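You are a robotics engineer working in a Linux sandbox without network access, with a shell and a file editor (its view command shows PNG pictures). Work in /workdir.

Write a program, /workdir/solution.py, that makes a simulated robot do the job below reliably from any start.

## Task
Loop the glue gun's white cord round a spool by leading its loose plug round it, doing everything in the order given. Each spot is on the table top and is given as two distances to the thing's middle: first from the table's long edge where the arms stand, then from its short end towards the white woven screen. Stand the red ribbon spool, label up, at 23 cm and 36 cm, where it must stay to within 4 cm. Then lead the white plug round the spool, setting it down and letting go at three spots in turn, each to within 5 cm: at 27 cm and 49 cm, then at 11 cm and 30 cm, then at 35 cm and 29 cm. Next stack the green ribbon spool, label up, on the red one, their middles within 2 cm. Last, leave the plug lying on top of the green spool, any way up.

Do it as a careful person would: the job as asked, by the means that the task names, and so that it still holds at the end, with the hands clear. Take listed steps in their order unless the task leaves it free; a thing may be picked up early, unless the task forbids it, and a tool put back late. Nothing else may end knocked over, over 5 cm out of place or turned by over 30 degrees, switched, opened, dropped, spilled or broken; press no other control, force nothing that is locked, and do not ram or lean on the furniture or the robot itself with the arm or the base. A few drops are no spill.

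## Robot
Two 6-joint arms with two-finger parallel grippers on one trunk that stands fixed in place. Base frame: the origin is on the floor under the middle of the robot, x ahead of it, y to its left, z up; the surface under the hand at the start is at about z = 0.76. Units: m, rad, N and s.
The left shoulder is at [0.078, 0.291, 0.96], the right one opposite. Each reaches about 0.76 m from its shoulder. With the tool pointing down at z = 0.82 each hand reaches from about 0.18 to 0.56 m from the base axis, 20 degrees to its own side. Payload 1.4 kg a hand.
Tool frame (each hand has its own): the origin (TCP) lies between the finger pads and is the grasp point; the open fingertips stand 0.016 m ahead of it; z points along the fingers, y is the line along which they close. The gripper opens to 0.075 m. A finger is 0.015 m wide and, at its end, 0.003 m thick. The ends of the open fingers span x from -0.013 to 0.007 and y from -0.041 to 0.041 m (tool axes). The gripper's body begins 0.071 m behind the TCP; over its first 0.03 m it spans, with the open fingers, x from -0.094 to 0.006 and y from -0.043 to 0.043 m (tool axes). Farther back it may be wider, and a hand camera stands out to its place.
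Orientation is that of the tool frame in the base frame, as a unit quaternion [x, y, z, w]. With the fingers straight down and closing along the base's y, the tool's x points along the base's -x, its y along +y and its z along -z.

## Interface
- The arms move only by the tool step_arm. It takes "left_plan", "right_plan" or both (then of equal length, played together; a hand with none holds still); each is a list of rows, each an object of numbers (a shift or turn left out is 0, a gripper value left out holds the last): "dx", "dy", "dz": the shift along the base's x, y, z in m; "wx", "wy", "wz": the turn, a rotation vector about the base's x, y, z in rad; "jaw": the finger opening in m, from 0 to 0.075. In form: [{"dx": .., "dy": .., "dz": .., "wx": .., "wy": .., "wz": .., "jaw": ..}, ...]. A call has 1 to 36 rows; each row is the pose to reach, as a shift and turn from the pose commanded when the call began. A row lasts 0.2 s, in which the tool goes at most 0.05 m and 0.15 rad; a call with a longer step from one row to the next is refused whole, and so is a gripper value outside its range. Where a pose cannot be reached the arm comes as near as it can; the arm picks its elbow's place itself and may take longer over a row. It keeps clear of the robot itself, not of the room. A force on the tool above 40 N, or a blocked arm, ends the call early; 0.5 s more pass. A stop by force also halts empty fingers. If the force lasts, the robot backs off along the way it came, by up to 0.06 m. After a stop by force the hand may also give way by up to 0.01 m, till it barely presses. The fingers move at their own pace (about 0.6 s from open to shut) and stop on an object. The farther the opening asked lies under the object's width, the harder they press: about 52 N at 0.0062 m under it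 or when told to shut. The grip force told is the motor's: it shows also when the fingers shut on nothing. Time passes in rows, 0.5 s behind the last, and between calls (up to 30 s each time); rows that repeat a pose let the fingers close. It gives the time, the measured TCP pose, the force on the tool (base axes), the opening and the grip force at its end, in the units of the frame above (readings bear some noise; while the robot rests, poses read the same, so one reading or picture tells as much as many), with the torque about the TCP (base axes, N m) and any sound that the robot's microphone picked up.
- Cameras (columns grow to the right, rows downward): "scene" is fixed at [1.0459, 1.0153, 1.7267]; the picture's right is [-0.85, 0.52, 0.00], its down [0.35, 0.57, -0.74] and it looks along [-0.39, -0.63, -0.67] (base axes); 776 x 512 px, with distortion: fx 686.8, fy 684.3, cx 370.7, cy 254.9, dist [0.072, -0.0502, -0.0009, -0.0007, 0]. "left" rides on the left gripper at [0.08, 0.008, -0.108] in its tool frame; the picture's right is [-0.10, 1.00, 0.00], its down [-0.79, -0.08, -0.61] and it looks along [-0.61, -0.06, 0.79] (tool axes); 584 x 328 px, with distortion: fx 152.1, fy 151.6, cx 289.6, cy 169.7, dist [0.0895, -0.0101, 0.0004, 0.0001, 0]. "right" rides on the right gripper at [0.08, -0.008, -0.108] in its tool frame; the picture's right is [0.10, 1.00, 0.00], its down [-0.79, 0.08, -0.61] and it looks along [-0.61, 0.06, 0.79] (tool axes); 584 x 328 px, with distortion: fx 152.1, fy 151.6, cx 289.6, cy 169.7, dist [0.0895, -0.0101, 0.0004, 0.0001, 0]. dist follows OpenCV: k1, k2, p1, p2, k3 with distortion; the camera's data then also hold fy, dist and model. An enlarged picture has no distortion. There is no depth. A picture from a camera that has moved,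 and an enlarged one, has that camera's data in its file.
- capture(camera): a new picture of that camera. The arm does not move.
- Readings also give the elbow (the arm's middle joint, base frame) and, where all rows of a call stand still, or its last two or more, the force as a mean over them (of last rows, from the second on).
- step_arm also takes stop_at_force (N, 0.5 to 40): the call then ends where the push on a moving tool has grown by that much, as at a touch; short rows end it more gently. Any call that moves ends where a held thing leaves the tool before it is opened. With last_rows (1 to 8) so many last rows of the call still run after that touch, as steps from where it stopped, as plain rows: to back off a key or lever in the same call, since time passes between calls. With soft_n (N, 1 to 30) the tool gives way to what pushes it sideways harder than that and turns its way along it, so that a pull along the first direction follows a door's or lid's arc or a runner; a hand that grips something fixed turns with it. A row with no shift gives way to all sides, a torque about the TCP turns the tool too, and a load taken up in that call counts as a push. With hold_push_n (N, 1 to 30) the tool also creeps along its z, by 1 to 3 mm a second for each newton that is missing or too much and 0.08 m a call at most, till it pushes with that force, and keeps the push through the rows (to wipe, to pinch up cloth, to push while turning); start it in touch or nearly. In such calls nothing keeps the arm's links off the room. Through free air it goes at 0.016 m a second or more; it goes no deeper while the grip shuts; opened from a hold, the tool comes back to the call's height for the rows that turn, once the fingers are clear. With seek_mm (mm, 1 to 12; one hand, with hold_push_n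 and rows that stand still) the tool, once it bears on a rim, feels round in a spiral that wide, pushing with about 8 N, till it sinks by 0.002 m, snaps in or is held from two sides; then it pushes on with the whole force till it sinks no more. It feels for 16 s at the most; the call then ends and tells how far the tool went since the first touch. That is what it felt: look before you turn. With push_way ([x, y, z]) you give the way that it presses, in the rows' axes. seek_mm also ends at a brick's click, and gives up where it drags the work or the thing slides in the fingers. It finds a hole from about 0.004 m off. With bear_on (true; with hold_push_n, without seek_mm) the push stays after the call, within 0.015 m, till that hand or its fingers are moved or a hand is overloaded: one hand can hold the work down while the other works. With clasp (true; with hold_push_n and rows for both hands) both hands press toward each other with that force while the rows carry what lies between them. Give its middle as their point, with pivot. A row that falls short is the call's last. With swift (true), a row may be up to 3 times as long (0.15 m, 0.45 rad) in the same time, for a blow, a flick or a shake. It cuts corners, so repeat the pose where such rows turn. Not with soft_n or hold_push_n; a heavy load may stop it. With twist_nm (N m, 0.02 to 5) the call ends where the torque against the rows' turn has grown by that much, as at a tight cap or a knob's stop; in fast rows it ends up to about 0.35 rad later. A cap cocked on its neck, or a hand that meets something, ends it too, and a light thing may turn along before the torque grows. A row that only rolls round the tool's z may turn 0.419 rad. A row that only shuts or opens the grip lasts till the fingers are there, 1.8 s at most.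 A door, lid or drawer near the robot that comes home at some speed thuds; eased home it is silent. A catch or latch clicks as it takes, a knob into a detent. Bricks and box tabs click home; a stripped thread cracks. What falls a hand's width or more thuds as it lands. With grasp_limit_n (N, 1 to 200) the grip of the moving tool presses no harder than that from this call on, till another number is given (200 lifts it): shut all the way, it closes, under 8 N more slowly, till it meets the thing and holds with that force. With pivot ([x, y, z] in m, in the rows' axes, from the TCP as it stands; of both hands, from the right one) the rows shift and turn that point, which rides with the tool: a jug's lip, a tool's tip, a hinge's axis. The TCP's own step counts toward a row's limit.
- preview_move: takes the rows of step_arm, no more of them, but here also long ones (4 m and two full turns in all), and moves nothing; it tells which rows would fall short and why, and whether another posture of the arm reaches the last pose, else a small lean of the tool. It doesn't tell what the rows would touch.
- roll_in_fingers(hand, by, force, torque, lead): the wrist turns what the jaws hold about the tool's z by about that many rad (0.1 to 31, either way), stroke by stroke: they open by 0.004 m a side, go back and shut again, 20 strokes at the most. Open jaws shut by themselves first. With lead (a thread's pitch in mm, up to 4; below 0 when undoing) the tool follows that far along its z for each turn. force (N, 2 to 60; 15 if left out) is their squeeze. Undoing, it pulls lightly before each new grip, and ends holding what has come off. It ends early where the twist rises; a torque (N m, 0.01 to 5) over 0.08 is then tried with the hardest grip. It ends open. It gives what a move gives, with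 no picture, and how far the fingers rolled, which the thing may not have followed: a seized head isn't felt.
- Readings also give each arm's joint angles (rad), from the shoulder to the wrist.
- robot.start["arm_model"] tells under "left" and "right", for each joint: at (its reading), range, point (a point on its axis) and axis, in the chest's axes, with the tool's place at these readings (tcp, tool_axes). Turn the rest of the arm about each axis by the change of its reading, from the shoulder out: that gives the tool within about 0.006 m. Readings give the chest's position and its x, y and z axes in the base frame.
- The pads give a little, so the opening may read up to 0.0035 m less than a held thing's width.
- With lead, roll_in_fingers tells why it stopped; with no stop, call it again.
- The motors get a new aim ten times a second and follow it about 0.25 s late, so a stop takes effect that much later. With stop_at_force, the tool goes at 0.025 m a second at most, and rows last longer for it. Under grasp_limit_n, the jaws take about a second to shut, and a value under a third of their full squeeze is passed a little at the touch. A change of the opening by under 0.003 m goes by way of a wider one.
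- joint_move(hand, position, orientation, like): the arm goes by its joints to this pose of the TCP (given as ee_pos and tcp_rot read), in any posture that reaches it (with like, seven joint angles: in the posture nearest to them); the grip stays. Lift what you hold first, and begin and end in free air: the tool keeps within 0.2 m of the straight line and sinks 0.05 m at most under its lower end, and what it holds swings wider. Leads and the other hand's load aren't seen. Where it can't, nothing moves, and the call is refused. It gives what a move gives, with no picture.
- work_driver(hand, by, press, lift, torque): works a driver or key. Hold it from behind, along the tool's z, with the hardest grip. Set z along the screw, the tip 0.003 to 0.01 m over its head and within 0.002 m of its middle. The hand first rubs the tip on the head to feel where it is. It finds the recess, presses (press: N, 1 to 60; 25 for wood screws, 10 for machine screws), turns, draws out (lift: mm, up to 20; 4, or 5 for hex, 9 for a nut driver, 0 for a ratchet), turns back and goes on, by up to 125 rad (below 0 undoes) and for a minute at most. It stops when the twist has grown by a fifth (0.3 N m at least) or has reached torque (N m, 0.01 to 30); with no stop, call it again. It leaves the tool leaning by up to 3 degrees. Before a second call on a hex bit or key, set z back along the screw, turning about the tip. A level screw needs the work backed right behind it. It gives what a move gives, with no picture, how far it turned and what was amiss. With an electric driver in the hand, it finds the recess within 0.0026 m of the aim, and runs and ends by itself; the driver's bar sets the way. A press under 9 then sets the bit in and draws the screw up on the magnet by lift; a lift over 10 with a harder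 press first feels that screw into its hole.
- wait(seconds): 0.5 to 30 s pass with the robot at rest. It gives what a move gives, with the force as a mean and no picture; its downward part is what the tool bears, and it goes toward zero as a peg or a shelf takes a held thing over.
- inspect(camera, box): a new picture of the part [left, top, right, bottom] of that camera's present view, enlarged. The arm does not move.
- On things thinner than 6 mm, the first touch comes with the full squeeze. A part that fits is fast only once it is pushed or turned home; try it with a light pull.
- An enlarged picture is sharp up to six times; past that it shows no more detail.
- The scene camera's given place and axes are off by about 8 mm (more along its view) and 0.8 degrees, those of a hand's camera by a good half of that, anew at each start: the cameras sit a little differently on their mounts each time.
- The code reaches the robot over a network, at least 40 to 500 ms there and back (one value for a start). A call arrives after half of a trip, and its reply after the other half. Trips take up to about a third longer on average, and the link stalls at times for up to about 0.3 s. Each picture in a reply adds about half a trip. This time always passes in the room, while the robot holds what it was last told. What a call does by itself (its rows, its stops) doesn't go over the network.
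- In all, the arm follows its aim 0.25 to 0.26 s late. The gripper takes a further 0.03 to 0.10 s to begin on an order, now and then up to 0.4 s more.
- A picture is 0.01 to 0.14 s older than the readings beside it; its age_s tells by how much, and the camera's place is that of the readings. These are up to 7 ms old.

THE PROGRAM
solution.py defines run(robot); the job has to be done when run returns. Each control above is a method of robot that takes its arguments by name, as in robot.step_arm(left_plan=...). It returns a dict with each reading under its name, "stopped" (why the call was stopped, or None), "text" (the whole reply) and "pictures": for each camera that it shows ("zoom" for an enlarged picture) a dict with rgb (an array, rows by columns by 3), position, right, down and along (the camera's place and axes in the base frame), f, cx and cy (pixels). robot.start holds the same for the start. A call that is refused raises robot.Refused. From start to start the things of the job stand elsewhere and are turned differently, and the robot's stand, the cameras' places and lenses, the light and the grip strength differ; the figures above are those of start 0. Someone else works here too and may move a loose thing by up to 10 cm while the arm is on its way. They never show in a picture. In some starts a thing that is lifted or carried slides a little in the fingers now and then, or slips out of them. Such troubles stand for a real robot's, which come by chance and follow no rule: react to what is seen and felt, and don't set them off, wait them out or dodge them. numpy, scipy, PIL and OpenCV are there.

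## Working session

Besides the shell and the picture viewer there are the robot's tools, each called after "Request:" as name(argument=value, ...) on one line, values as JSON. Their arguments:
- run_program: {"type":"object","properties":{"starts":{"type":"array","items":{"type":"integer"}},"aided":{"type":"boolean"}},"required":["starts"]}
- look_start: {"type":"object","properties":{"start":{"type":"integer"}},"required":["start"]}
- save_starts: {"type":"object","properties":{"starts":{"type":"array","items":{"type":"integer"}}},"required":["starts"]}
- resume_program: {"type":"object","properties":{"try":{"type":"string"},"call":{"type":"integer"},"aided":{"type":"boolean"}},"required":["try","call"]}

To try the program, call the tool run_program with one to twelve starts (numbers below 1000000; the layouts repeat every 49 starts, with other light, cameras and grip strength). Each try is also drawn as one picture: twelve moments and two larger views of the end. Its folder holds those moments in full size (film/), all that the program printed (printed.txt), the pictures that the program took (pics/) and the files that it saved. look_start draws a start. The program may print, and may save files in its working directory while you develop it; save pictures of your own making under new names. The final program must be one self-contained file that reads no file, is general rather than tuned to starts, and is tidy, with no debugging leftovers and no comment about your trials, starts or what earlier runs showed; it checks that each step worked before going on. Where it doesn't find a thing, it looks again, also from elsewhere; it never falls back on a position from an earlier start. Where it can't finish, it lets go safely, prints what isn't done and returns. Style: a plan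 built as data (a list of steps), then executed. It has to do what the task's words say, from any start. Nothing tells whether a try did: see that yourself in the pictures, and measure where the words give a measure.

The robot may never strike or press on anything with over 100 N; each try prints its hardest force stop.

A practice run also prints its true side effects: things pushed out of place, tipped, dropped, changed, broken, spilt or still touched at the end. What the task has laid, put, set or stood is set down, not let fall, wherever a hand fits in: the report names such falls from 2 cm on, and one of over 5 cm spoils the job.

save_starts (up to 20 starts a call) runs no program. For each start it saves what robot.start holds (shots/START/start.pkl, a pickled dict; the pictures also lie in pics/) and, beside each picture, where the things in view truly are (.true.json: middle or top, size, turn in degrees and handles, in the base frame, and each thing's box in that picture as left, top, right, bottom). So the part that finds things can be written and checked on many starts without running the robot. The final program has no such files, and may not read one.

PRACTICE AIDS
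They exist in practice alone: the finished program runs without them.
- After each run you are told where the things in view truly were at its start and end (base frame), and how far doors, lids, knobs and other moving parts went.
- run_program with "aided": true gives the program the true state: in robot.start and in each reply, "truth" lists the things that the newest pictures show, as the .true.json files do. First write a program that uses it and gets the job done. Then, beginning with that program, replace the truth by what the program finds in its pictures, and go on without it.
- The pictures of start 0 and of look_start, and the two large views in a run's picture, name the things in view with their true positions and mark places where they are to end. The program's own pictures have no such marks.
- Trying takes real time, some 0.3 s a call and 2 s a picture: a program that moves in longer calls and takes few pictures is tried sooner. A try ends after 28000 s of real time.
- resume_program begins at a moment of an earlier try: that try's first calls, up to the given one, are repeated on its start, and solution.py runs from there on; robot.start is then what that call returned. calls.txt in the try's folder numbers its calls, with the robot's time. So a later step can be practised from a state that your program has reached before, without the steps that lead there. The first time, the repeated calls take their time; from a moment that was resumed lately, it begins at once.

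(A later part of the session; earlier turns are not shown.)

```bash
cd /workdir && ls src && wc -l src/* && cat src/d_*.py
```

```text
a_head.py
b_view.py
c_plug.py
d_arm.py
e_job.py
   63 src/a_head.py
  230 src/b_view.py
  232 src/c_plug.py
  276 src/d_arm.py
  613 src/e_job.py
 1414 total
# ---------------------------------------------------------------- moving

HAND_BALLS = np.array([(0, 0, 0), (-0.015, 0, -0.04), (-0.07, 0, -0.08), (-0.015, 0, -0.08), (-0.044, 0, -0.12),
                       (0.04, 0, -0.11), (0.08, 0, -0.108)])
BALLS = np.array([0.03, 0.045, 0.08, 0.065, 0.045, 0.02, 0.025, 0.045, 0.05, 0.04, 0.04])


def outside(a, b):
    """Distance from a corner-shaped solid, given the distances beyond its two faces; negative inside it."""
    return np.hypot(np.maximum(a, 0), np.maximum(b, 0)) + np.minimum(np.maximum(a, b), 0)


def tool_rotation(bearing, pitch, yaw, roll):
    """Tool orientation from the arm's bearing and its wrist angles; all zero is fingers down, camera behind."""
    bearing, pitch, yaw, roll = np.broadcast_arrays(bearing, pitch, yaw, roll)
    lean = Rotation.from_euler("ZYX", np.stack([bearing, -pitch, yaw], -1).reshape(-1, 3)).as_matrix()
    return (lean @ np.diag([-1.0, 1.0, -1.0]) @ turn_z(roll.ravel() * 1.0)).reshape(roll.shape + (3, 3))


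def hand_outline(opening):
    """Points on the outside of the fingers, the gripper's body and the camera, in the tool frame."""
    fingers = [(x, side * (opening / 2 + thick), z) for side in (-1, 1)
               for z, thick, xs in ((0.016, 0.003, (-0.013, 0.007)), (-0.01, 0.007, (-0.025, 0.007)),
                                    (-0.04, 0.016, (-0.05, -0.02, 0.007)), (-0.065, 0.026, (-0.06, -0.03, 0.007)))
               for x in xs]
    body = [(x, y, z) for x, z in ((-0.094, -0.065), (-0.094, -0.1), (-0.085, -0.14), (0.007, -0.071))
            for y in np.linspace(-0.06, 0.06, 5)]
    camera = [np.array([0.08, 0.0, -0.108]) + d for d in np.r_[np.eye(3), -np.eye(3)] * [0.017, 0.025, 0.017]]
    return np.array(fingers + body + camera + [(0.04, 0.0, -0.11)])


def hand_solids(opening):
    """Convex solids that cover the fingers and the gripper's body, in the tool frame."""
    cuts = ((0.017, 0.004, -0.007), (-0.004, 0.008, -0.017), (-0.03, 0.02, -0.035), (-0.052, 0.03, -0.06), (-0.071, 0.03, -0.09))
    solids = [[(x, y, z) for x in (-0.094, 0.008) for y in (-0.062, 0.062) for z in (-0.06, -0.1)]]
    for side in (-1, 1):
        for pair in zip(cuts, cuts[1:]):
            solids.append([(x, side * (opening / 2 + y), z) for z, thick, back in pair
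                           for x in (back, 0.008) for y in (-0.001, thick)])
    return np.array(solids)


class Reach:
    """Closed-form kinematics of one arm, from the robot's own description of it."""

    def __init__(self, model, chest):
        joints = [0, 1, 3, 4, 5, 6]
        points, axes = np.array(model["point"])[joints] + chest, np.array(model["axis"])[joints]
        tcp, rot = np.array(model["tcp"]) + chest, np.array(model["tool_axes"]).T
        wrist = points[5] + axes[5] * ((points[4] - points[5]) @ axes[5])
        self.base = at_height(points[0], points[1, 2])
        self.stand_off = gap(points[1], self.base)
        self.links = np.linalg.norm(np.diff([*points[1:4], wrist], axis=0), axis=1)
        self.wrist = rot.T @ (wrist - tcp)
        ranges = np.array(model["range"])[joints[1:]]
        self.limits = ranges + (self.joints(tcp, rot)[0] - np.array(model["at"])[joints[1:]])[:, None]
        self.limits[3:] = np.diff(ranges[3:]) / 2 * [-1, 1]

    def wrist_angles(self, pos, rot):
        """Bearing, pitch, yaw and roll, as tool_rotation takes them."""
        z, x = rot[..., 2], rot[..., 0]
        out = unit((pos + rot @ self.wrist - self.base) * FLAT)
        pitch = np.arctan2((z * out).sum(-1), -z[..., 2])
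        yaw = np.arcsin(np.clip((z * np.cross(UP, out)).sum(-1), -1, 1))
        back = -out * np.cos(pitch)[..., None] - UP * np.sin(pitch)[..., None]
        roll = np.arctan2((np.cross(back, x) * z).sum(-1), (back * x).sum(-1))
        return np.stack([heading(out), pitch, yaw, roll], -1)

    def joints(self, pos, rot):
        """Shoulder, elbow and the three wrist joints for tool poses, and the span from shoulder to wrist."""
        _, pitch, yaw, roll = np.moveaxis(self.wrist_angles(pos, rot), -1, 0)
        upper, fore, link = self.links
        wrist = pos + rot @ self.wrist
        out = gap(wrist, self.base) - self.stand_off - link * np.sin(pitch)
        rise = wrist[..., 2] - self.base[2] + link * np.cos(pitch)
        span = np.hypot(out, rise)
        bend = np.arccos(np.clip((span ** 2 - upper ** 2 - fore ** 2) / (2 * upper * fore), -1, 1))
        shoulder = np.arctan2(out, rise) - np.arctan2(fore * np.sin(bend), upper + fore * np.cos(bend))
        return np.stack([shoulder, bend, np.pi - pitch - shoulder - bend, yaw, roll], -1), span

    def spare(self, pos, rot):
        """Reach left over at these tool poses; negative where a pose is out of reach or near a joint's end."""
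        q, span = self.joints(pos, rot)
        free = ((q > self.limits[:, 0] + 0.08) & (q < self.limits[:, 1] - 0.08)).all(-1)
        free &= (abs(q[..., 3]) < 0.9) & (span > 0.15)
        return np.where(free, self.links[:2].sum() - span, -1.0)

    def ease(self, pos, rot, spare):
        """These poses, changed as far as the arm's length, its wrist and the robot's body demand."""
        for _ in range(8):
            q, span = self.joints(pos, rot)
            bearing, pitch, yaw, roll = self.wrist_angles(pos, rot).T
            pos = pos + np.outer(np.maximum(0.008 - self.room(pos, rot), 0.0), [0.7, 0.0, 0.3])
            pos = pos - np.maximum(span - self.links[:2].sum() + spare, 0.0)[:, None] * turn_z(bearing)[..., 0]
            pitch = pitch + 0.6 * np.clip(q[:, 2] - self.limits[2, 1] + 0.08, 0.0, 0.3)
            rot = tool_rotation(bearing, pitch, np.clip(yaw, -0.95, 0.95), np.clip(roll, *self.limits[4] * 0.97))
        return pos, rot

    def between(self, pos, rot, step):
        """Poses a row apart on the way from the first of these through the others, turning by the wrist's own angles."""
        places = np.c_[pos, self.wrist_angles(pos, rot)]
        fine = tool_rotation(*np.linspace(places[:-1, 3:], places[1:, 3:], 11).T)
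        turns = 10 * np.arccos(np.clip(((fine[:, 1:] * fine[:, :-1]).sum((2, 3)) - 1) / 2, -1, 1)).max(1)
        counts = np.maximum(np.linalg.norm(np.diff(pos, axis=0), axis=1) / step, turns / 0.14).astype(int) + 1
        way = np.concatenate([np.linspace(a, b, count + 1)[1:] for a, b, count in zip(places, places[1:], counts)])
        return way[:, :3], tool_rotation(*way[:, 3:].T)

    def balls(self, pos, rot):
        """Centres of the balls (radii in BALLS) that cover the hand and the forearm at these poses."""
        shoulder = self.joints(pos, rot)[0][..., :1]
        pitch = self.wrist_angles(pos, rot)[..., 1:2]
        wrist = pos + rot @ self.wrist
        out = unit((wrist - self.base) * FLAT)
        elbow = self.base + self.stand_off * out + self.links[0] * (np.sin(shoulder) * out + np.cos(shoulder) * UP)
        joint = wrist - self.links[2] * (np.sin(pitch) * out - np.cos(pitch) * UP)
        arm = np.stack([wrist, joint, 0.67 * joint + 0.33 * elbow, 0.33 * joint + 0.67 * elbow], -2)
        return np.concatenate([pos[..., None, :] + HAND_BALLS @ np.swapaxes(rot, -1, -2), arm], -2)

    def room(self, pos, rot):
        """How far the hand stays from the robot's plinth and from the foot of its own arm."""
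        balls = self.balls(pos, rot)
        plinth = outside(balls[..., 0] - PLINTH_X, balls[..., 2] - PLINTH_Z)
        foot = outside(gap(balls, self.base) - 0.055, balls[..., 2] - self.base[2])
        return np.minimum((np.minimum(plinth, foot) - BALLS).min(-1), gap(pos + rot @ self.wrist, self.base) - 0.06)

    def facing(self, pos, pitch=0.0, roll=0.0):
        """The orientation that leans the fingers outwards by pitch at this place."""
        rot = tool_rotation(heading(pos - self.base), pitch, 0.0, roll)
        return tool_rotation(heading(pos + rot @ self.wrist - self.base), pitch, 0.0, roll)


class Hand:
    """One arm with its gripper and camera."""

    def __init__(self, link, name):
        start = link.robot.start
        self.link, self.name, self.bias = link, name, np.zeros(3)
        self.reach = Reach(start["arm_model"][name], np.array(start["chest position"]))
        self.aim = self.pose()
        self.lens = View(start["pictures"][name])
        pos, rot = self.aim
        self.mount = rot.T @ (self.lens.position - pos), self.lens.axes @ rot
        self.shifts = []

    def pose(self):
        reading = self.link.reading
        return reading[f"{self.name}_ee_pos"] - self.bias, Rotation.from_quat(reading[f"{self.name}_tcp_rot"]).as_matrix()

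    def correct(self, error):
        """Allow from now on for an error in the places that this hand measures."""
        self.bias, self.reach.base = self.bias + error, self.reach.base - error
        self.aim = self.aim[0] - error, self.aim[1]

    def opening(self):
        return self.link.reading[f"{self.name}_opening"]

    def send(self, rows, **options):
        """Play rows that start from the present aim; False if they were stopped or fell short."""
        reading = self.link.reading = self.link.robot.step_arm(**{f"{self.name}_plan": rows}, **options)
        short = re.search(r"out of reach.*?row (\d+)", reading["text"])
        if reading["stopped"]:
            self.aim = self.pose()
        elif short:
            last = rows[int(short[1]) - 1]
            self.aim = self.aim[0] + [last.get(axis, 0.0) for axis in ("dx", "dy", "dz")], self.pose()[1]
        return not (reading["stopped"] or short)

    def way(self, poses, step, spare=0.008):
        """Places and orientations a step apart from the present aim through the poses, kept within the arm's means."""
        return self.reach.ease(*self.reach.between(*map(np.array, zip(self.aim, *poses)), step), spare)

    def follow(self, poses, step=0.015, jaw=None, spare=0.008):
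        """Move through the poses, or near them; False if the move was stopped or fell short."""
        way = zip(self.aim, *zip(*self.way(poses, step, spare)))
        way = list(zip(*self.reach.between(*map(np.array, way), 0.048)))
        way.append(way[-1])
        while way:
            batch, way = way[:36], way[36:]
            pos, rot = map(np.array, zip(*batch))
            values = np.c_[pos - self.aim[0], Rotation.from_matrix(rot @ self.aim[1].T).as_rotvec()]
            grip = {} if jaw is None else {"jaw": jaw}
            if not self.send([dict(zip(("dx", "dy", "dz", "wx", "wy", "wz"), row), **grip) for row in values.tolist()]):
                return False
            self.aim = batch[-1]
        return True

    def error(self, pos, rot):
        now_pos, now_rot = self.pose()
        return pos - now_pos, Rotation.from_matrix(rot @ now_rot.T)

    def shift(self, by, step=0.01):
        return self.follow([(self.aim[0] + by, self.aim[1])], step, spare=0.003)

    def settle(self, pos, rot, tolerance=(0.003, 0.003, 0.003), tries=4):
        """Correct the aim until the readings agree with the pose, within a tolerance along each tool axis."""
        for attempt in range(tries + 1):
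            shift, turn = self.error(pos, rot)
            off = abs(shift @ rot) > tolerance
            if not off.any() and turn.magnitude() < 0.04:
                return True
            aim = self.aim[0] + 0.8 * rot @ (shift @ rot * np.where(off, 1.0, 0.5))
            if attempt == tries or np.linalg.norm(aim - pos) > 0.025:
                return False
            self.follow([(aim, turn.as_matrix() @ self.aim[1])], 0.01, spare=0.003)

    def travel(self, pos, rot, jaw=None):
        """Go to a pose, or near it, by way of the free air over the things on the table."""
        def raised(pos, rot):
            lowest = (pos[:, None] + hand_outline(OPEN) @ np.swapaxes(rot, 1, 2))[..., 2].min(1)
            return pos + np.outer(np.maximum(TRAVEL_Z - lowest, 0.0), UP), rot

        if gap(self.aim[0], pos) > 0.04 or self.error(pos, rot)[1].magnitude() > 0.3:
            ends = raised(*map(np.array, zip(self.aim, (pos, rot))))
            over = zip(*raised(*self.reach.between(*ends, 0.04)))
            if not self.follow([next(zip(*ends)), *over], 0.046, jaw):
                return False
        return self.follow([(pos, rot)], 0.025, jaw)

    def play(self):
        """How far the joints' friction can hold the hand above its aim: the more, the farther the arm is stretched."""
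        return np.interp(gap(self.aim[0], self.reach.base), (0.45, 0.72), (0.0, 0.01))

    def touch_down(self, level, doubt, press=0.008):
        """Lower the hand towards a level until it, or what it holds, bears on something; returns the height of that."""
        self.shift(UP * min(level + doubt - self.pose()[0][2], 0.0), 0.008)
        heights = [np.inf, self.pose()[0][2]]
        seq = [heights[1] - level, heights[1] - self.aim[0][2]]  # DEV
        for _ in range(20):
            self.shift(-0.004 * UP)
            now = self.pose()[0][2]
            seq += [heights[-1] - now]  # DEV
            if now < level - 2 * doubt or (heights[-2] - now < 0.0025 and self.aim[0][2] < now - self.play() - press):
                break
            heights.append(now)
        note("  down", now - level, self.aim[0][2] - now, "r", gap(self.aim[0], self.reach.base), np.round(np.array(seq) * 1000, 1))
        self.shift(UP * max(now - self.play() - 0.003 - self.aim[0][2], 0.0))
        return now

    def set_jaw(self, opening, force=None):
        return self.send([{"jaw": opening}] * 2, **({"grasp_limit_n": force} if force else {}))

    def look(self, point=None, radius=None):
        """A picture from the hand camera; enlarged round a point if one is given."""
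        pos, rot = self.pose()
        if point is None:
            picture = self.link.robot.capture(camera=self.name)["pictures"][self.name]
        else:
            self.lens.position, self.lens.axes = pos + rot @ self.mount[0], self.mount[1] @ rot.T
            picture = self.link.enlarge(self.name, self.lens, point, radius)
            if self.opening() > 0.05:
                shift = camera_shift(View(picture, -self.bias), pos, rot, self.opening())
                if shift is not None:
                    self.shifts.append(shift)
        view = View(picture, rot @ np.median(self.shifts or [np.zeros(3)], axis=0) - self.bias)
        view.hide(pos + hand_solids(self.opening()) @ rot.T)
        return view


class Link:
    """The robot and its latest readings."""

    def __init__(self, robot):
        self.robot, self.reading = robot, robot.start

    def enlarge(self, camera, lens, point, radius):
        """An enlarged picture of a ball round the point."""
        sight = unit(point - lens.position)
        side = unit(np.cross(sight, lens.axes[1]))
        pixels = lens.project(point + radius * np.array([side, -side, np.cross(sight, side), np.cross(side, sight)]))
        middle, half = pixels.mean(0), np.ptp(pixels, axis=0) / 2
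        half = lens.size / 2 * np.clip((2 * half / lens.size).max(), 1 / 6, 0.9)
        middle = np.clip(middle, half, lens.size - half)
        box = np.r_[np.ceil(middle - half), np.floor(middle + half)].astype(int).tolist()
        return self.robot.inspect(camera=camera, box=box)["pictures"]["zoom"]
```

```bash
cd /workdir && sed -n 288,366p src/e_job.py; cat src/a_head.py; cat build.sh; cat final.py
```

```text
            plans = ((target, self.plan_spool(colour, target)) for target in [goal] + free)
            target, plan = next((pair for pair in plans if pair[1]), (None, None))
            if plan is None:
                raise Unfinished(f"the {colour} spool is out of reach")
            hand, take, put = plan
            note("PLAN", colour, hand.name, np.degrees(np.arccos(np.clip(-take[2, 2], -1, 1))))
            if self.take_spool(hand, colour, take):
                self.carry_spool(hand, colour, target, put)
        raise Unfinished(f"the {colour} spool would not stand in its place")

    def stack_offset(self, hand):
        """From the green spool's middle to the red one's under it, seen aslant; None if they don't show so stacked."""
        for back in (0.06, 0.1):
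            if "green" not in self.spools or self.spools["green"][2] < STACK_Z - 0.02:
                return None
            top = self.spools["green"]
            place = top + 0.05 * UP - back * unit((top - hand.reach.base) * FLAT)
            self.take_turn(hand)
            hand.travel(place, hand.reach.facing(place, 0.3), OPEN)
            if self.see_spool(hand, "green") is not None:
                foot = self.spools["green"] - (2 * SPOOL_HEIGHT - 0.003) * UP
                found = measure_foot(hand.look(foot + 0.02 * UP, 0.07), "red", foot)
                note_foot(self, foot, found)
                if found is not None and gap(found, foot) < 0.04:
                    self.spools["red"] = self.spools["green"] + found - foot - SPOOL_HEIGHT * UP
                    return found - foot
        return None

    def stack_spools(self, spot, aside):
        """Stand the green spool on the red one at its spot, until they are seen to be so."""
        hand = self.hands[0]
        for attempt in range(7):
            offset = self.stack_offset(hand)
            if offset is not None and gap(self.spools["red"], self.spot(*spot)) < 0.032:
                if gap(offset, 0.0) < (0.011 if attempt < 3 else 0.016):
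                    return
                plan = self.plan_spool("green", self.spools["green"] + offset)
                if plan and self.take_spool(plan[0], "green", plan[1]):
                    self.carry_spool(plan[0], "green", self.spools["green"] + offset, plan[1])
                continue
            self.stand_spool("green", aside, 0.12)
            self.study_spool(hand, "red")
            self.stand_spool("red", spot, 0.015)
            plan = self.plan_spool("green", self.spools["red"] + SPOOL_HEIGHT * UP)
            if plan is None:
                self.stand_spool("green", aside, 0.03)
            elif self.hover_over(plan[0], "red", plan[2]) and self.take_spool(plan[0], "green", plan[1]):
                base = "red" if attempt < 3 else None
                self.carry_spool(plan[0], "green", self.spools["red"] + SPOOL_HEIGHT * UP, plan[2], base)
        raise Unfinished("the green spool would not stand on the red one")


class Job(SpoolWork):
    """Finding and moving the plug, and the job as a whole."""

    def __init__(self, robot):
        super().__init__(robot)
        self.plug_seen_by = self.plug_start = self.easy_heading = None
        self.plug_missed = False

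    def plug_level(self):
        return self.plug.centre[2] - plug_extent(self.plug.rot, -UP)

    def locate_plug(self, hand, guess, within):
        """Measure the plug from two sides with a hand's camera; True if both pictures show it near the guess."""
        levels = [TABLE_Z] + sorted(top[2] for top in self.spools.values() if gap(top, guess) < within + 0.02)[-1:]
        side, self.plug_seen_by = 0.07 * np.sign(hand.reach.base[1]), None
        self.overlook(hand, guess, -side)
        first = hand.look(guess, within + 0.035)
        found = [(level, find_plug(first, guess, within, level)) for level in levels]
        note_plugs(self, "FIND", first, [plugs[0] for _, plugs in found])
        found = [(level, plugs) for level, plugs in found if plugs[0].score > PLUG_FAINT]
        if not found:
            return False
        middle = np.mean([plugs[0].centre for _, plugs in found], axis=0)
        self.overlook(hand, middle, side)
        second = hand.look(middle, 0.045 + 0.02 * len(found))
        agreed = [agreed_plug([first, second], [plugs, find_plug(second, plugs[0].centre, 0.03, level)], level)
                  for level, plugs in found]
"""Loop the glue gun's cord round the red spool, stack the green spool on it and lay the plug on top."""
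import re
from collections import namedtuple

import cv2
import numpy as np
from scipy import ndimage
from scipy.spatial.transform import Rotation

UP = np.array([0.0, 0.0, 1.0])
FLAT = np.array([1.0, 1.0, 0.0])
TABLE_Z = 0.76
TRAVEL_Z = 0.895  # the hand's lowest point stays above this between places
PLINTH_X, PLINTH_Z = 0.152, 0.845  # the front and the top of the robot's own plinth

# Sizes of the things, in metres.
SPOOL_RADIUS, RIBBON_RADIUS, LABEL_RADIUS, SPOOL_HEIGHT = 0.035, 0.031, 0.028, 0.034
OTHER_COLOUR = {"red": "green", "green": "red"}

# The hand, in its tool frame.
OPEN = 0.075
FINGERTIP = np.array([0.007, 0.0, 0.016])


def unit(v):
    return v / np.linalg.norm(v, axis=-1, keepdims=True)


def gap(a, b):
    """Distance between places, seen from above."""
    return np.linalg.norm((np.asarray(a) - b)[..., :2], axis=-1)


def gap_to_way(point, start, end):
    """Distance from a place to a straight way, seen from above."""
    return gap(np.linspace(start, end, 40), point).min()


def angle_between(a, b):
    return Rotation.from_matrix(a @ b.T).magnitude()


def grid(*values):
    """All combinations of the values, as one flat array for each."""
    return [part.ravel() for part in np.meshgrid(*values)]


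def at_height(point, z):
    return np.array([point[0], point[1], z])


def wrap(angle):
    return (angle + np.pi) % (2 * np.pi) - np.pi


def heading(v):
    return np.arctan2(v[..., 1], v[..., 0])


def turn_z(angle):
    return Rotation.from_rotvec(np.outer(angle, UP)).as_matrix().reshape(np.shape(angle) + (3, 3))


#!/bin/bash
# usage: build.sh dev/expN.py
cd /workdir
cat src/a_head.py src/b_view.py $(ls src/c_*.py 2>/dev/null) src/d_arm.py src/e_job.py dev/rec.py "$@" > solution.py
python3 -c "import ast;ast.parse(open('solution.py').read())"
"""Builds the tidy solution.py from src/."""
import re, ast
parts = []
for f in ("a_head", "b_view", "c_plug", "d_arm", "e_job"):
    text = open(f"/workdir/src/{f}.py").read()
    lines = [l for l in text.split("\n") if not re.match(r"\s*note\w*\(", l) and not l.rstrip().endswith("# DEV")]
    parts.append("\n".join(lines).strip("\n"))
out = "\n\n\n".join(parts) + "\n"
ast.parse(out)
assert "note" not in out and "DEV" not in out
open("/workdir/solution.py", "w").write(out)
print(len(out.split("\n")), "lines; longest", max(map(len, out.split("\n"))))
```

```bash
cd /workdir && cat dev/x.py; cat dev/ph.py; cat dev/top.py; ls sur dev; cat dev/ed.py
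```

```text
def rel(j,p): return np.round((np.asarray(p)-_O[0])*100,1)
def pose_text(rot):
    a=Rotation.from_matrix(rot).as_euler('ZXY',degrees=True); return f'{(a[0]+90+180)%360-180:.0f}/{a[1]:.0f}/{a[2]:.0f}'
def note_plug(j,tag,view,p):
    t=_TRUTH.get('plug'); _DATA[-1]['fit']=(tuple(p),tuple(p),0); _DATA[-1]['shift']=view.position-_DATA[-1]['pic']['position']
    note('   '+tag,f'{p.score:.2f}',rel(j,p.centre),pose_text(p.rot),'el%.0f'%np.degrees(np.arcsin(unit(view.position-p.centre)[2])),'|',*([rel(j,t['centre']),(t['yaw']+90+180)%360-180,t['tilt']] if t else []),'i',len(_DATA)-1,'call',j.link.robot.n)
def note_plugs(j,tag,view,ps):
    for p in ps:
        if p is None: note('   '+tag,'none i',len(_DATA)-1)
        else: note_plug(j,tag,view,p)
def note_inhand(j,hand,tag):
    v=hand.look(hand.pose()[0],0.05); pos,rot=hand.pose(); t=_TRUTH.get('plug'); d=_DATA[-1]
    d['tag']='inhand '+tag; d['belief']=tuple(j.plug); d['bias']=hand.bias.copy(); d['shift']=v.position-d['pic']['position']; d['step']=_O[1]; d['spools']=dict(j.spools)
    if t: note('   INHAND',tag,np.round((np.array(t['centre'])-pos)@rot*100,1),(t['yaw']+270)%360-180,t['tilt'],round(hand.opening(),4),'i',len(_DATA)-1)
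def spools_true(j): return [rel(j,np.array(x['centre'])+[0,0,0.017]) for x in _DATA[-1]['truth'] if x['name']=='ribbon spool' and gap(x['centre'],_O[0])<0.4]
def note_spool(j,hand,colour,top):
    T=spools_true(j); m=None if top is None else rel(j,top)
    note('   spool',colour,hand.name[0],m,'%.2f'%measure_spool.best,'err',*([min((m-t for t in T),key=np.linalg.norm).round(1)] if T and top is not None else []),'i',len(_DATA)-1,'call',j.link.robot.n)
def note_foot(j,foot,found):
    note('   FOOT',None if found is None else np.round((found-foot)*100,1),*spools_true(j),'i',len(_DATA)-1)
def note_way(j,hand,i,pose):
    sh,tu=hand.error(*pose); note('   WAY',i,hand.name[0],rel(j,hand.pose()[0]),'off',np.round(sh*100,1),round(np.degrees(tu.magnitude())),hand.opening())
def note_held(j,hand):
    note('   HELD',rel(j,hand.pose()[0]),round(hand.opening(),3)); snap(j,_O[1]+'.h')
def snap(j,tag):
    c=View(j.link.robot.start['pictures']['scene']).project(_O[0]+[0.07,-0.05,0.03]).astype(int); w,h=(150,99)
    c=np.clip(c,[w,h],[776-w,512-h]); r=j.link.robot.inspect(camera='scene',box=[int(c[0]-w),int(c[1]-h),int(c[0]+w),int(c[1]+h)]); _DATA[-1]['tag']=tag
    t=_TRUTH.get('plug')
    if t: note(tag,'plug',rel(j,t['centre']),(t['yaw']+270)%360-180,t['tilt'],*[rel(j,x['centre']) for x in r['truth'] if x['name']=='ribbon spool'],'call',j.link.robot.n,'t',j.link.reading['time_s'])
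_O=[np.zeros(3),'']; _LAST='end'
def run(robot):
    robot=_Rec(robot); j=Job(robot)
    f=[t for t in robot.start.get('truth',[]) if t['name']=='craft table far end']
    if f: f=f[0]['top']; _O[0]=np.array([f[0]-0.35+0.23,f[1]+0.22-0.36,TABLE_Z])
    note('origin',_O[0])
    try:
        for tag,(name,step,details) in zip('table find hand match aside red s1 s2 s3 stacked end'.split(),PLAN):
            _O[1]=tag; note('STEP',name,'call',robot.n); step(j,**details)
            if tag=='table':
                if not f: _O[0]=j.spot(0.23,0.36); note('origin',_O[0])
                note('goal error',rel(j,j.spot(0.23,0.36)))
            if tag=='end': j.clear_hands(); robot.wait(seconds=3)
            if tag in('red','s1','s2','s3','stacked','end'): snap(j,tag)
            if tag==_LAST: break
        note('RESULT done')
    except Unfinished as e: note('UNFINISHED',e); print('UNFINISHED',e); j.clear_hands(); snap(j,'end')
    except Exception: note('CRASH',_tb.format_exc()); print('CRASH')
    finally: _pickle.dump(_DATA,open('data.pkl','wb'))
"""compact log: ph.py 024_4 ..."""
import sys,re,glob
for a in sys.argv[1:]:
  for r in sorted(glob.glob('/workdir/runs/'+a.replace('_','_start'))):
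    out=['==',r.split('/')[-1]]; n=dict(F=0,P=0,G=0,S=0,T=0)
    for l in open(r+'/log.txt'):
        l=re.sub(r'\s+',' ',l).strip().replace('[ ','[').replace(' ]',']')
        for k,w in (('F','FIND'),('P','PLUG'),('G','opening'),('S','spool'),('T','TEXT')): n[k]+=l.startswith(w)
        m=re.match(r'(\S+) plug \[(\S+) (\S+) (\S+)\] (\S+) (\S+) (.*) call (\d+)',l)
        if m:
            sp=' '.join('(%.1f,%.1f%s)'%(float(x),float(y),'' if abs(float(z)-1.7)<.3 or abs(float(z)-5.1)<.3 else ' z'+z) for x,y,z in re.findall(r'\[(\S+) (\S+) (\S+)\]',m[7]) if abs(float(y))<20)
            if not m[1].endswith('.h') or m[1].startswith('end'):
                out.append('\n %s P(%.1f,%.1f,%.1f) h%.0f t%s %s c%s %s'%(m[1],*map(float,m.groups()[1:5]),m[6],sp,m[8],' '.join(k+str(v) for k,v in n.items() if v))); n=dict.fromkeys(n,0)
        if l.startswith(('STOP','UNFIN','CRASH','goal error','bias')): out.append(l[:80])
    print(*out)
"""final placements: top.py '02[456]*'"""
import sys,re,glob,numpy as np
def vec(s): return np.array(s.split(),float)
rows=[]
for r in sorted(glob.glob('/workdir/runs/'+sys.argv[1])):
    try: L=open(r+'/log.txt').read()
    except Exception: continue
    if 'STEP lay' not in L: continue
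    L=L[L.index('STEP lay'):].split('\n'); hold=None; lean=None; held=None; sp=None; op=None
    for l in L:
        l=re.sub(r'\s+',' ',l).strip()
        m=re.match(r'HELD \[(.*?)\] (\S+)',l)
        if m: held=vec(m[1]); op=float(m[2])
        m=re.match(r'spool green \w \[(.*?)\]',l)
        if m and hold is None: sp=vec(m[1])
        m=re.match(r'end\.h plug \[(.*?)\] (\S+) (\S+) (.*) call',l)
        if m:
            g=max((vec(x) for x in re.findall(r'\[(.*?)\]',m[4])),key=lambda v:v[2]); hold=(vec(m[1]),float(m[2]),float(m[3]),g,held,sp,op)
        m=re.match(r'PLUG \S+ \[.*?\] \S+ el\S+ \| \[(.*?)\] (\S+) (\S+)',l)
        if m and hold:
            p,h,t,g,hd,s,op=hold; q=vec(m[1]); c=np.array([np.cos(np.radians(h)),np.sin(np.radians(h))]); R=np.array([c,[-c[1],c[0]]])
            print(r[-11:].replace('start',''),'h%4.0f t%2.0f op%.3f'%(h,t,op),'hold',(p-g)[:2].round(1),'z%.1f'%p[2],'| plug-hand',(p-hd)[:2].round(1),'hand-seen',(hd-s)[:2].round(1),'seen-true',(s-g)[:2].round(1),'| shift',(q-p)[:2].round(1),'cordframe',(R@(q-p)[:2]).round(1),'end',(q-g)[:2].round(1),'r%.1f z%.1f h%s t%s'%(np.hypot(*(q-g)[:2]),q[2],m[2],m[3]))
            hold=None
dev:
a.png
b.png
bench.pkl
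bias.py
br2.py
brief.py
c_plug_old.py
cal.py
cal2.py
cam.py
cand.pkl
cand.py
cord.py
ed.py
exp1.py
exp2.py
exp3.py
exp4.py
exp5.py
exp6.py
far.py
far2.py
fd.py
feat.pkl
feat.py
fits.py
fp.py
gr.py
ih.py
kin.py
lay.py
learn.py
lib0.py
lib1.py
lib2.py
loop1.py
m0.png
m1.png
m2.png
m2.py
m3.png
mk.py
mont.py
off.py
off2.py
old18.py
pb.py
pb2.py
ph.py
pk.py
plugset.py
probe.py
reach.py
rec.py
ref.pkl
resume.py
s0_left.png
s0_right.png
s0_scene.png
s1.py
sb.py
sb2.py
sb3.py
sb4.py
sc.py
sheet.py
spres.pkl
spset.pkl
spset.py
stages.py
t.py
tb.py
top.py
tp.py
tp2.py
tp3.py
tp4.py
tp5.py
truthplug.py
ts.py
tv.py
whole.py
x.py
zb.py

sur:
cmp.py
fit.py
fit2.out
fit2.py
fit3.log
fit3.py
grid.py
model.py
p2.py
p3.py
p4.py
p5.py
p6.py
p7.py
p8.py
p9.py
pol.py
q1.py
t.py
def sub(f,a,b,n=1):
    f='/workdir/'+(f if '/' in f else {'a':'src/a_head.py','b':'src/b_view.py','c':'src/c_plug.py','d':'src/d_arm.py','e':'src/e_job.py'}[f])
    s=open(f).read(); assert s.count(a)==n,(f,a,s.count(a)); open(f,'w').write(s.replace(a,b))
def between(f,a,b,new):
    f='/workdir/'+(f if '/' in f else {'a':'src/a_head.py','b':'src/b_view.py','c':'src/c_plug.py','d':'src/d_arm.py','e':'src/e_job.py'}[f])
    s=open(f).read(); assert s.count(a)==1,(a,s.count(a)); i=s.index(a); k=s.index(b,i+1); open(f,'w').write(s[:i]+new+s[k:])
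```

```bash
cd /workdir/sur && cat model.py; for f in pol.py p9.py q1.py; do echo "#### $f"; cat $f; done; tail -5 fit3.log; ls -la
```

```text
"""Own rough model of cord, plug and spools. Frame: red spool's goal is the origin, table top z=0."""
import numpy as np, mujoco, cv2
from scipy.spatial.transform import Rotation as R
from scipy.interpolate import CubicSpline
P0=dict(EI=1.9e-3,w=0.03,mp=0.03,ms=0.016,mu=0.35,muc=0.7,mus=0.5,damp=0.15,seg=0.036,pin=0.0095,length=1.12)
def rest_curve(px,py,yaw,deep):
    c=np.radians(yaw+90); d=np.array([np.cos(c),np.sin(c),0]); P=np.array([px,py,0.03])
    e=P+0.03*d; k=e+0.04*d-[0,0,0.004]
    h=abs((np.degrees(c)+180)%360-180)
    ys=k[1]+0.02*d[1]-0.01
    pts=[e,e+0.02*d,k]
    if h>100:
        s=np.sign(d[1]) or 1
        pts+=[[k[0]+0.012,k[1]+s*0.025*min(1,(180-h)/40),0.008]]
        pts+=[[0.5*(k[0]+0.293)+0.02,k[1]+s*0.035*min(1,(180-h)/40),0.004]]
    elif k[0]<0.2: pts+=[[0.5*(k[0]+0.293),0.5*(k[1]+ys)+0.01*d[1],0.008]]
    ye=min(ys-0.04,-0.17)
    if k[0]<0.27: pts+=[[0.293,ys,0.031]]
    pts+=[[0.39,min(0.5*(ys+ye),-0.135),0.018],[0.475,ye,0.004],[0.515,ye+0.01,-0.06],[0.52,ye+0.06,-0.75*deep],[0.52,-0.02,-deep],[0.515,0.105,-0.62*deep],[0.497,0.165,-0.03],[0.46,0.15,0.01],[0.43,0.11,0.016]]
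    pts=np.array(pts,float); t=np.r_[0,np.cumsum(np.linalg.norm(np.diff(pts,axis=0),axis=1))]
    q=CubicSpline(t,pts)(np.linspace(0,t[-1],600)); return P,q
class Sim:
    def __init__(s,px,py,yaw,red=(0,0),green=(-0.1,-0.2),**kw):
        p=s.p={**P0,**kw}
        for dp in np.arange(0.1,0.4,0.005):
            P,q=rest_curve(px,py,yaw,dp)
            if np.linalg.norm(np.diff(q,axis=0),axis=1).sum()>p['length']: break
        L=np.r_[0,np.cumsum(np.linalg.norm(np.diff(q,axis=0),axis=1))]; s.L=L[-1]
        n=int(round(L[-1]/p['seg'])); q=np.stack([np.interp(np.linspace(0,L[-1],n+1),L,q[:,i]) for i in range(3)],1)[::-1]; l=L[-1]/n
        f=lambda v:' '.join('%.6f'%x for x in v); k=p['EI']/l
        x=''
        for i in range(n):
            x+=f'<body name="c{i}" pos="{f(q[i]-(q[i-1] if i else 0))}"><joint type="ball" stiffness="{k}" damping="{k*p["damp"]}" armature="2e-6"/><geom type="capsule" size="0.0025" fromto="0 0 0 {f(q[i+1]-q[i])}" mass="{p["w"]*l}" priority="2" friction="{p["muc"]}" contype="2" conaffinity="1"/>'
        x+=f'''<body name="plug" pos="{f(P-q[n-1])}" euler="0 0 {yaw}"><geom type="box" size="0.014 0.016 0.010" mass="{p['mp']*0.9}"/>
        <geom type="box" size="0.0015 0.0015 0.0095" pos="{p['pin']} 0 -0.0205" mass="{p['mp']*0.05}"/><geom type="box" size="0.0015 0.0015 0.0095" pos="-{p['pin']} 0 -0.0205" mass="{p['mp']*0.05}"/>
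        <geom type="capsule" size="0.004" fromto="0 0.017 0 0 0.028 0" mass="0.0005" contype="2" conaffinity="1"/></body>'''+'</body>'*n
        sp=lambda nm,c:f'''<body name="{nm}" pos="{c[0]} {c[1]} 0.017"><freejoint/><geom type="cylinder" size="0.031 0.015" mass="{p['ms']*0.8}"/><geom type="cylinder" priority="1" friction="{p['mus']}" size="0.035 0.001" pos="0 0 0.016" mass="{p['ms']*0.1}"/><geom type="cylinder" priority="1" friction="{p['mus']}" size="0.035 0.001" pos="0 0 -0.016" mass="{p['ms']*0.1}"/></body>'''
        xml=f'''<mujoco><option timestep="0.004" integrator="implicitfast" cone="elliptic" impratio="10"><flag multiccd="enable"/></option><default><geom friction="{p['mu']} 0.005 0.0001" solref="0.01 1" solimp="0.95 0.99 0.001"/></default><worldbody>
        <geom type="box" size="0.35 0.8 0.015" pos="0.12 -0.44 -0.015"/><geom type="box" size="0.0125 0.18 0.013" pos="0.293 -0.22 0.013"/>
        <geom type="capsule" size="0.002" fromto="0.345 -0.085 0.002 0.375 -0.06 0.05"/><geom type="capsule" size="0.002" fromto="0.395 -0.098 0.002 0.375 -0.06 0.05"/><geom type="capsule" size="0.002" fromto="0.395 -0.098 0.002 0.345 -0.085 0.002"/>
        <geom type="capsule" size="0.012" fromto="0.365 -0.1 0.045 0.395 0.0 0.13"/><geom type="capsule" size="0.013" fromto="0.39 0 0.1 0.42 0.075 0.02"/>
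        {x}{sp('red',red)}{sp('green',green)}<body name="hand" mocap="true"/><body name="hold" mocap="true"/><body name="finger" mocap="true" pos="0 0 1"><geom type="capsule" size="0.006" fromto="0 0 -0.01 0 0 0.1" contype="0" conaffinity="2" priority="3" friction="0.8"/></body></worldbody>
        <equality><weld body1="hand" body2="plug" active="false" solref="0.01 1" solimp="0.999 0.9999 0.001" relpose="0 0 0 1 0 0 0" torquescale="1"/>{"".join(f'<weld name="w{i}" body1="hand" body2="c{i}" active="false" solref="0.01 1" solimp="0.999 0.9999 0.001" relpose="0 0 0 1 0 0 0" torquescale="1"/>' for i in range(n))}<weld name="hold" body1="hold" body2="red" active="false" relpose="0 0 0 1 0 0 0" solref="0.01 1" torquescale="0.1"/></equality></mujoco>'''
        s.m=mujoco.MjModel.from_xml_string(xml); s.d=mujoco.MjData(s.m); s.n=n; s.frames=[]; s.maxred=0; s.red0=np.array(red); s.run(1.5)
    def run(s,t):
        for _ in range(max(1,int(t/0.04))): mujoco.mj_step(s.m,s.d,10)
        s.maxred=max(s.maxred,np.linalg.norm(s.pos('red')[:2]-s.red0))
    def pos(s,n='plug'): return s.d.body(n).xpos.copy()
    def rot(s,n='plug'): return s.d.body(n).xmat.reshape(3,3).copy()
    def state(s):
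        r=s.rot(); return s.pos(),np.degrees(np.arctan2(-r[0,1],r[1,1])),np.degrees(np.arccos(np.clip(r[2,2],-1,1)))
    def cord(s): return np.array([s.pos(f'c{i}') for i in range(s.n)]+[s.pos()])
    def grab(s): s.d.mocap_pos[0]=s.pos(); s.d.mocap_quat[0]=s.d.body('plug').xquat; s.d.eq_active[0]=1
    def hold(s,on): s.d.mocap_pos[1]=s.pos('red'); s.d.mocap_quat[1]=s.d.body('red').xquat; s.d.eq_active[s.n+1]=on; s.run(0.04 if on else 1.5)
    def move(s,pos,turn=0,rotvec=None,v=0.1):
        p0=s.d.mocap_pos[0].copy(); r0=R.from_quat(s.d.mocap_quat[0],scalar_first=True); rv=np.radians([0,0,turn]) if rotvec is None else np.array(rotvec)
        n=int(max(np.linalg.norm(pos-p0)/v,np.linalg.norm(rv)/0.7)/0.04)+1
        for a in np.linspace(0,1,n+1)[1:]:
            s.d.mocap_pos[0]=p0+a*(pos-p0); s.d.mocap_quat[0]=(R.from_rotvec(a*rv)*r0).as_quat(scalar_first=True); s.run(0.04)
    def grabcord(s,x):
        c=s.cord(); i=int(np.argmin(abs(c[:-1,0]-x)+(c[:-1,2]<-0.002))); s.d.mocap_pos[0]=c[i]; s.d.mocap_quat[0]=s.d.body(f'c{i}').xquat; s.d.eq_active[1+i]=1; return (s.n-i)*s.L/s.n+0.03
    def drop(s): s.run(0.5); s.d.eq_active[:s.n+1]=0; s.run(2.0)
    def sweep(s,pts,v=0.1):
        s.d.mocap_pos[2]=[*pts[0],0]
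        for a,b in zip(pts,pts[1:]):
            a,b=np.array(a),np.array(b)
            for t in np.linspace(0,1,int(np.linalg.norm(b-a)/v/0.008)+2): s.d.mocap_pos[2][:2]=a+t*(b-a); mujoco.mj_step(s.m,s.d,2)
        s.run(0.2)
    def unsweep(s):
        for z in np.linspace(0,0.12,15): s.d.mocap_pos[2][2]=z; s.run(0.04)
        s.d.mocap_pos[2]=[0,0,1]; s.run(0.5)
    def height(s):
        pts=np.array([[x*0.014,y*0.016,z*0.01] for x in(-1,1) for y in(-1,1) for z in(-1,1)]+[[x*0.011,y*0.0015,-0.03] for x in(-1,1) for y in(-1,1)]+[[0,0.03,0]])
        return -(pts@s.rot().T)[:,2].min()
    def release(s,level=0.0):
        s.move(np.r_[s.d.mocap_pos[0][:2],level+s.height()+0.0003]); s.run(1.0); s.d.eq_active[0]=0; s.run(2.5)
    def put(s,n,pos):
        a=s.m.jnt_qposadr[s.m.body(n).jntadr[0]]; s.d.qpos[a:a+7]=[*pos,1,0,0,0]; s.run(1.0)
    def winding(s):
        c=s.cord()[:,:2]-s.pos('red')[:2]; c=c[np.linalg.norm(c,axis=1)>0.036]; a=np.unwrap(np.arctan2(c[:,1],c[:,0])); return np.degrees(a[-1]-a[0])
    def snap(s,tag=''):
        im=np.full((200,230,3),255,np.uint8); T=lambda p:(int(80+p[0]*280),int(75-p[1]*280))
        cv2.rectangle(im,T((-0.23,0.36)),T((0.47,-0.4)),(200,200,200),1); cv2.rectangle(im,T((0.28,-0.04)),T((0.305,-0.4)),(150,150,150),1); cv2.line(im,T((0.37,-0.09)),T((0.42,0.1)),(150,150,150),3)
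        for g in((0.04,-0.13),(-0.12,0.06),(0.12,0.07),): cv2.circle(im,T(g),14,(225,225,225),1)
        cv2.circle(im,T((0,0)),1,(0,0,0),-1); cv2.circle(im,T(s.pos('red')),10,(0,0,220),1); cv2.circle(im,T(s.pos('green')),10,(0,160,0),1)
        c=s.cord()
        for a,b in zip(c,c[1:]):
            z=(a[2]+b[2])/2; cv2.line(im,T(a),T(b),(180,180,180) if z<-0.003 else (0,0,0) if z<0.006 else (255,80,0) if z<0.034 else (200,0,255),2)
        r=s.rot(); P=s.pos(); cv2.circle(im,T(P),4,(0,120,255),-1); cv2.line(im,T(P),T(P-0.04*r[:,2]),(0,0,0),1)
        cv2.putText(im,f'{tag} t{s.state()[2]:.0f} z{P[2]*1000:.0f}',(2,12),0,0.42,(0,0,0),1); s.frames.append(im)
def save(rows,out='/workdir/dev/a.png',scale=1.0):
    n=max(map(len,rows)); im=np.vstack([np.hstack(r+[r[0]*0]*(n-len(r))) for r in rows]); cv2.imwrite(out,cv2.resize(im,None,fx=scale,fy=scale,interpolation=cv2.INTER_AREA))
#### pol.py
import os; os.environ['OMP_NUM_THREADS']='1'
from model import *
import sys
from multiprocessing import Pool
S1,S2,S3=np.array([0.04,-0.13]),np.array([-0.12,0.06]),np.array([0.12,0.07])
def pol(a,r): return r*np.array([np.cos(np.radians(a)),np.sin(np.radians(a))])
def lead(s,pts,turns,dz=0.008,level=0.0):
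    s.grab(); t0=0; z=s.height()
    for p,t in zip(pts,turns):
        s.move(np.r_[p[:2],z+(p[2] if len(p)>2 else dz)],t-t0,v=0.12); t0=t
    y=s.state()[1]; s.release(level); return (s.state()[1]-y+180)%360-180
def err(s,g): return round(np.linalg.norm(s.pos()[:2]-g)*100,1)
def ontop(s):
    d=s.pos()-s.pos('green'); return bool(np.linalg.norm(d[:2])<0.033 and 0.02<d[2]<0.055 and s.pos('green')[2]>0.045 and np.linalg.norm((s.pos('green')-s.pos('red'))[:2])<0.02)
def basic(a):
    h,kw,o=a
    s=Sim(0.19,-0.11,h+270,**kw); L=[h]
    def nudge(g):
        for i in range(2):
            if err(s,g)>3: lead(s,[g],[0]); L.append(f'n{err(s,g)}')
    lead(s,[np.r_[s.pos()[:2],0.03],np.r_[S1+[-0.03,-0.01],0.06],S1],[0,0,0]); L.append(err(s,S1)); nudge(S1)
    s.hold(1); r=lead(s,o['p2']+[S2],o['t2']); L+=['|',err(s,S2),f'r{r:.0f}']; nudge(S2); s.hold(0); L.append(f'red{s.maxred*100:.1f}'); s.snap(f'h{h}')
    s.hold(1); r=lead(s,o['p3']+[S3],o['t3']); L+=['|',err(s,S3),f'r{r:.0f}']; nudge(S3); s.hold(0); L+=[f'red{s.maxred*100:.1f}',f'w{s.winding():.0f}']; s.snap()
    s.put('green',s.pos('red')+[0,0,0.0345]); g=s.pos('green')[:2]
    r=lead(s,[np.r_[s.pos()[:2],0.085],np.r_[g,0.085]],o['t4'],level=0.068); L+=['|',ontop(s),f'r{r:.0f}',f'red{s.maxred*100:.1f}',f'w{s.winding():.0f}']; s.snap()
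    return L,s.frames
H=[-165,-110,-55,0,50,95,150]
def test(f,kw,o,H=H,scale=0.78):
    with Pool(2) as p: r=p.map(f,[(h,kw,o) for h in H],1)
    for L,_ in r: print(*L)
    save([list(x) for x in zip(*[fr for _,fr in r])],scale=scale)
O=dict(p2=[pol(-110,.115),pol(-140,.115),pol(-165,.15),pol(-188,.17)],t2=[0,0,-5,-15,-45],p3=[pol(-240,.17),pol(-265,.24),pol(-285,.24),pol(-310,.19)],t3=[-30,-55,-85,-120,-155],t4=[-10,-60])
#### p9.py
from p7 import *
_run=Sim.run
def run2(s,t):
    _run(s,t)
    if hasattr(s,'ymin'):
        c=s.d.xpos[1:s.n+1]; k=(c[:,2]<0.025)&(c[:,0]<0.22)
        if k.any(): s.ymin=min(s.ymin,c[k,1].min())
Sim.run=run2
V={'a':"[(-0.05,-0.15,0.08,0,0),(-0.2,-0.3,0.25,0,0),(-0.28,-0.5,0.33,0,0),(-0.2,-0.3,0.25,-20,0),(-0.2,-0.1,0.12,-60,0),(-0.2,0.1,0.02,-110,0,1),(-0.13,0.06,0.01,-100,0)]",
'b':"[(-0.05,-0.15,0.08,0,0),(-0.2,-0.3,0.15,0,0),(-0.3,-0.55,0.2,0,0),(-0.2,-0.35,0.15,-20,0),(-0.2,-0.1,0.05,-60,0),(-0.2,0.1,0.01,-110,0,1),(-0.13,0.06,0.01,-100,0)]",
'c':"[(-0.05,-0.15,0.08,0,0),(-0.18,-0.33,0.2,0,0),(-0.18,-0.35,0.35,0,0),(-0.2,-0.3,0.1,-40,0),(-0.2,-0.1,0.03,-80,0),(-0.2,0.1,0.01,-120,0,1),(-0.13,0.06,0.01,-100,0)]",
'd':"[(-0.05,-0.15,0.08,0,0),(-0.2,-0.3,0.15,0,0),(-0.3,-0.55,0.2,0,0),(-0.2,-0.35,0.15,0,0),(-0.2,-0.1,0.05,-20,0),(-0.2,0.1,0.01,-40,0,1),(-0.13,0.06,0.01,-40,0)]"}
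def job(a):
    h,k,v=a; s=start(h,KW[k],(0.1,0.33)); s.ymin=0; s.frames=[]
    r=carry(s,eval(V[v])); L=[f'{v} {h:4d} {k}',err(s,S2),f'r{r:.0f} t{s.state()[2]:.0f} red{s.maxred*100:.1f} L{Lfree(s):.2f} y{s.ymin:.2f} |']
    r=carry(s,[(-0.12,0.12,0.01,-30,0),(0,0.15,0.01,-70,0),(0.09,0.1,0.01,-80,0),(0.093,0.09,0.01,-50,0)]); s.snap(f'{v} h{h}')
    return L+[err(s,S3),f'r{r:.0f} t{s.state()[2]:.0f} red{s.maxred*100:.1f} y{s.ymin:.2f}'],s.frames[-1:]
if __name__=='__main__':
    H=(-110,-55,-20,20,95)
    with Pool(2) as p: r=p.map(job,[(h,k,v) for v in V for k in(0,) for h in H],1)
    for L,_ in r: print(*L)
    save([sum([fr for _,fr in r[i:i+10]],[]) for i in range(0,len(r),10)],scale=0.85)
#### q1.py
from p7 import *
def job(a):
    h,k=a; s=start(h,KW[k],(0.01,0.28)); s.frames=[]; s.snap(f'k{k} h{h}')
    carry(s,[(0.02,-0.14,0.07,0,0),(-0.05,-0.15,0.08,10,0),(-0.14,-0.33,0.22,16,0),(-0.166,-0.54,0.3,21,0,1),(-0.15,-0.3,0.23,7,0,1),(-0.196,-0.1,0.115,-28,0,1),(-0.18,0.08,0.04,-62,0,1),(-0.13,0.064,0.01,-57,0)]); s.snap(f'L{Lfree(s):.2f}')
    carry(s,[(-0.15,0.08,0.13,0,0),(0,0.15,0.15,-30,0,1),(0.126,0.09,0.13,-65,0),(0.142,0.064,0.01,-76,0)]); s.snap(f'L{Lfree(s):.2f}')
    return s.frames
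if __name__=='__main__':
    t=time.time()
    with Pool(2) as p: r=p.map(job,[(12,0),(12,1),(12,2),(-110,0)],1)
    save(r); print(time.time()-t)
7.51 [4.89 2.62] {'EI': 0.00165, 'mp': 0.0609, 'mu': 0.301, 'muc': 0.541, 'ms': 0.0177, 'mus': 0.584}
7.85 [5.85 2.  ] {'EI': 0.00206, 'mp': 0.0231, 'mu': 0.219, 'muc': 0.429, 'ms': 0.0196, 'mus': 0.58}
7.11 [4.64 2.47] {'EI': 0.00175, 'mp': 0.0185, 'mu': 0.475, 'muc': 0.447, 'ms': 0.012, 'mus': 0.549}
7.68 [5.45 2.23] {'EI': 0.000617, 'mp': 0.0357, 'mu': 0.286, 'muc': 0.727, 'ms': 0.0155, 'mus': 0.515}
7.17 [5.1  2.07] {'EI': 0.00269, 'mp': 0.0213, 'mu': 0.576, 'muc': 0.903, 'ms': 0.0224, 'mus': 0.595}
total 92
drwxr-xr-x  2 agent agent 4096 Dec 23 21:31 .
drwxr-xr-x 13 agent agent 4096 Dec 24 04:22 ..
-rw-r--r--  1 agent agent 1344 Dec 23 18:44 cmp.py
-rw-r--r--  1 agent agent 2173 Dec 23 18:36 fit.py
-rw-r--r--  1 agent agent  887 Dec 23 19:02 fit2.out
-rw-r--r--  1 agent agent 2429 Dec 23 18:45 fit2.py
-rw-r--r--  1 agent agent 2032 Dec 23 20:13 fit3.log
-rw-r--r--  1 agent agent 2743 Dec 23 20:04 fit3.py
-rw-r--r--  1 agent agent  606 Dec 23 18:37 grid.py
-rw-r--r--  1 agent agent 8486 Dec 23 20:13 model.py
-rw-r--r--  1 agent agent 1989 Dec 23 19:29 p2.py
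-rw-r--r--  1 agent agent 1340 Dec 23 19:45 p3.py
-rw-r--r--  1 agent agent 1501 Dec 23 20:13 p4.py
-rw-r--r--  1 agent agent  468 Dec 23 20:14 p5.py
-rw-r--r--  1 agent agent 2238 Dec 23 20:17 p6.py
-rw-r--r--  1 agent agent 2161 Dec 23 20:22 p7.py
-rw-r--r--  1 agent agent 1222 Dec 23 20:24 p8.py
-rw-r--r--  1 agent agent 1599 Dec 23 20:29 p9.py
-rw-r--r--  1 agent agent 2044 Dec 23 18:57 pol.py
-rw-r--r--  1 agent agent  649 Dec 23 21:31 q1.py
-rw-r--r--  1 agent agent  313 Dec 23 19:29 t.py
```

```bash
cd /workdir && ./build.sh dev/x.py && wc -l solution.py
```

```text
1491 solution.py
```

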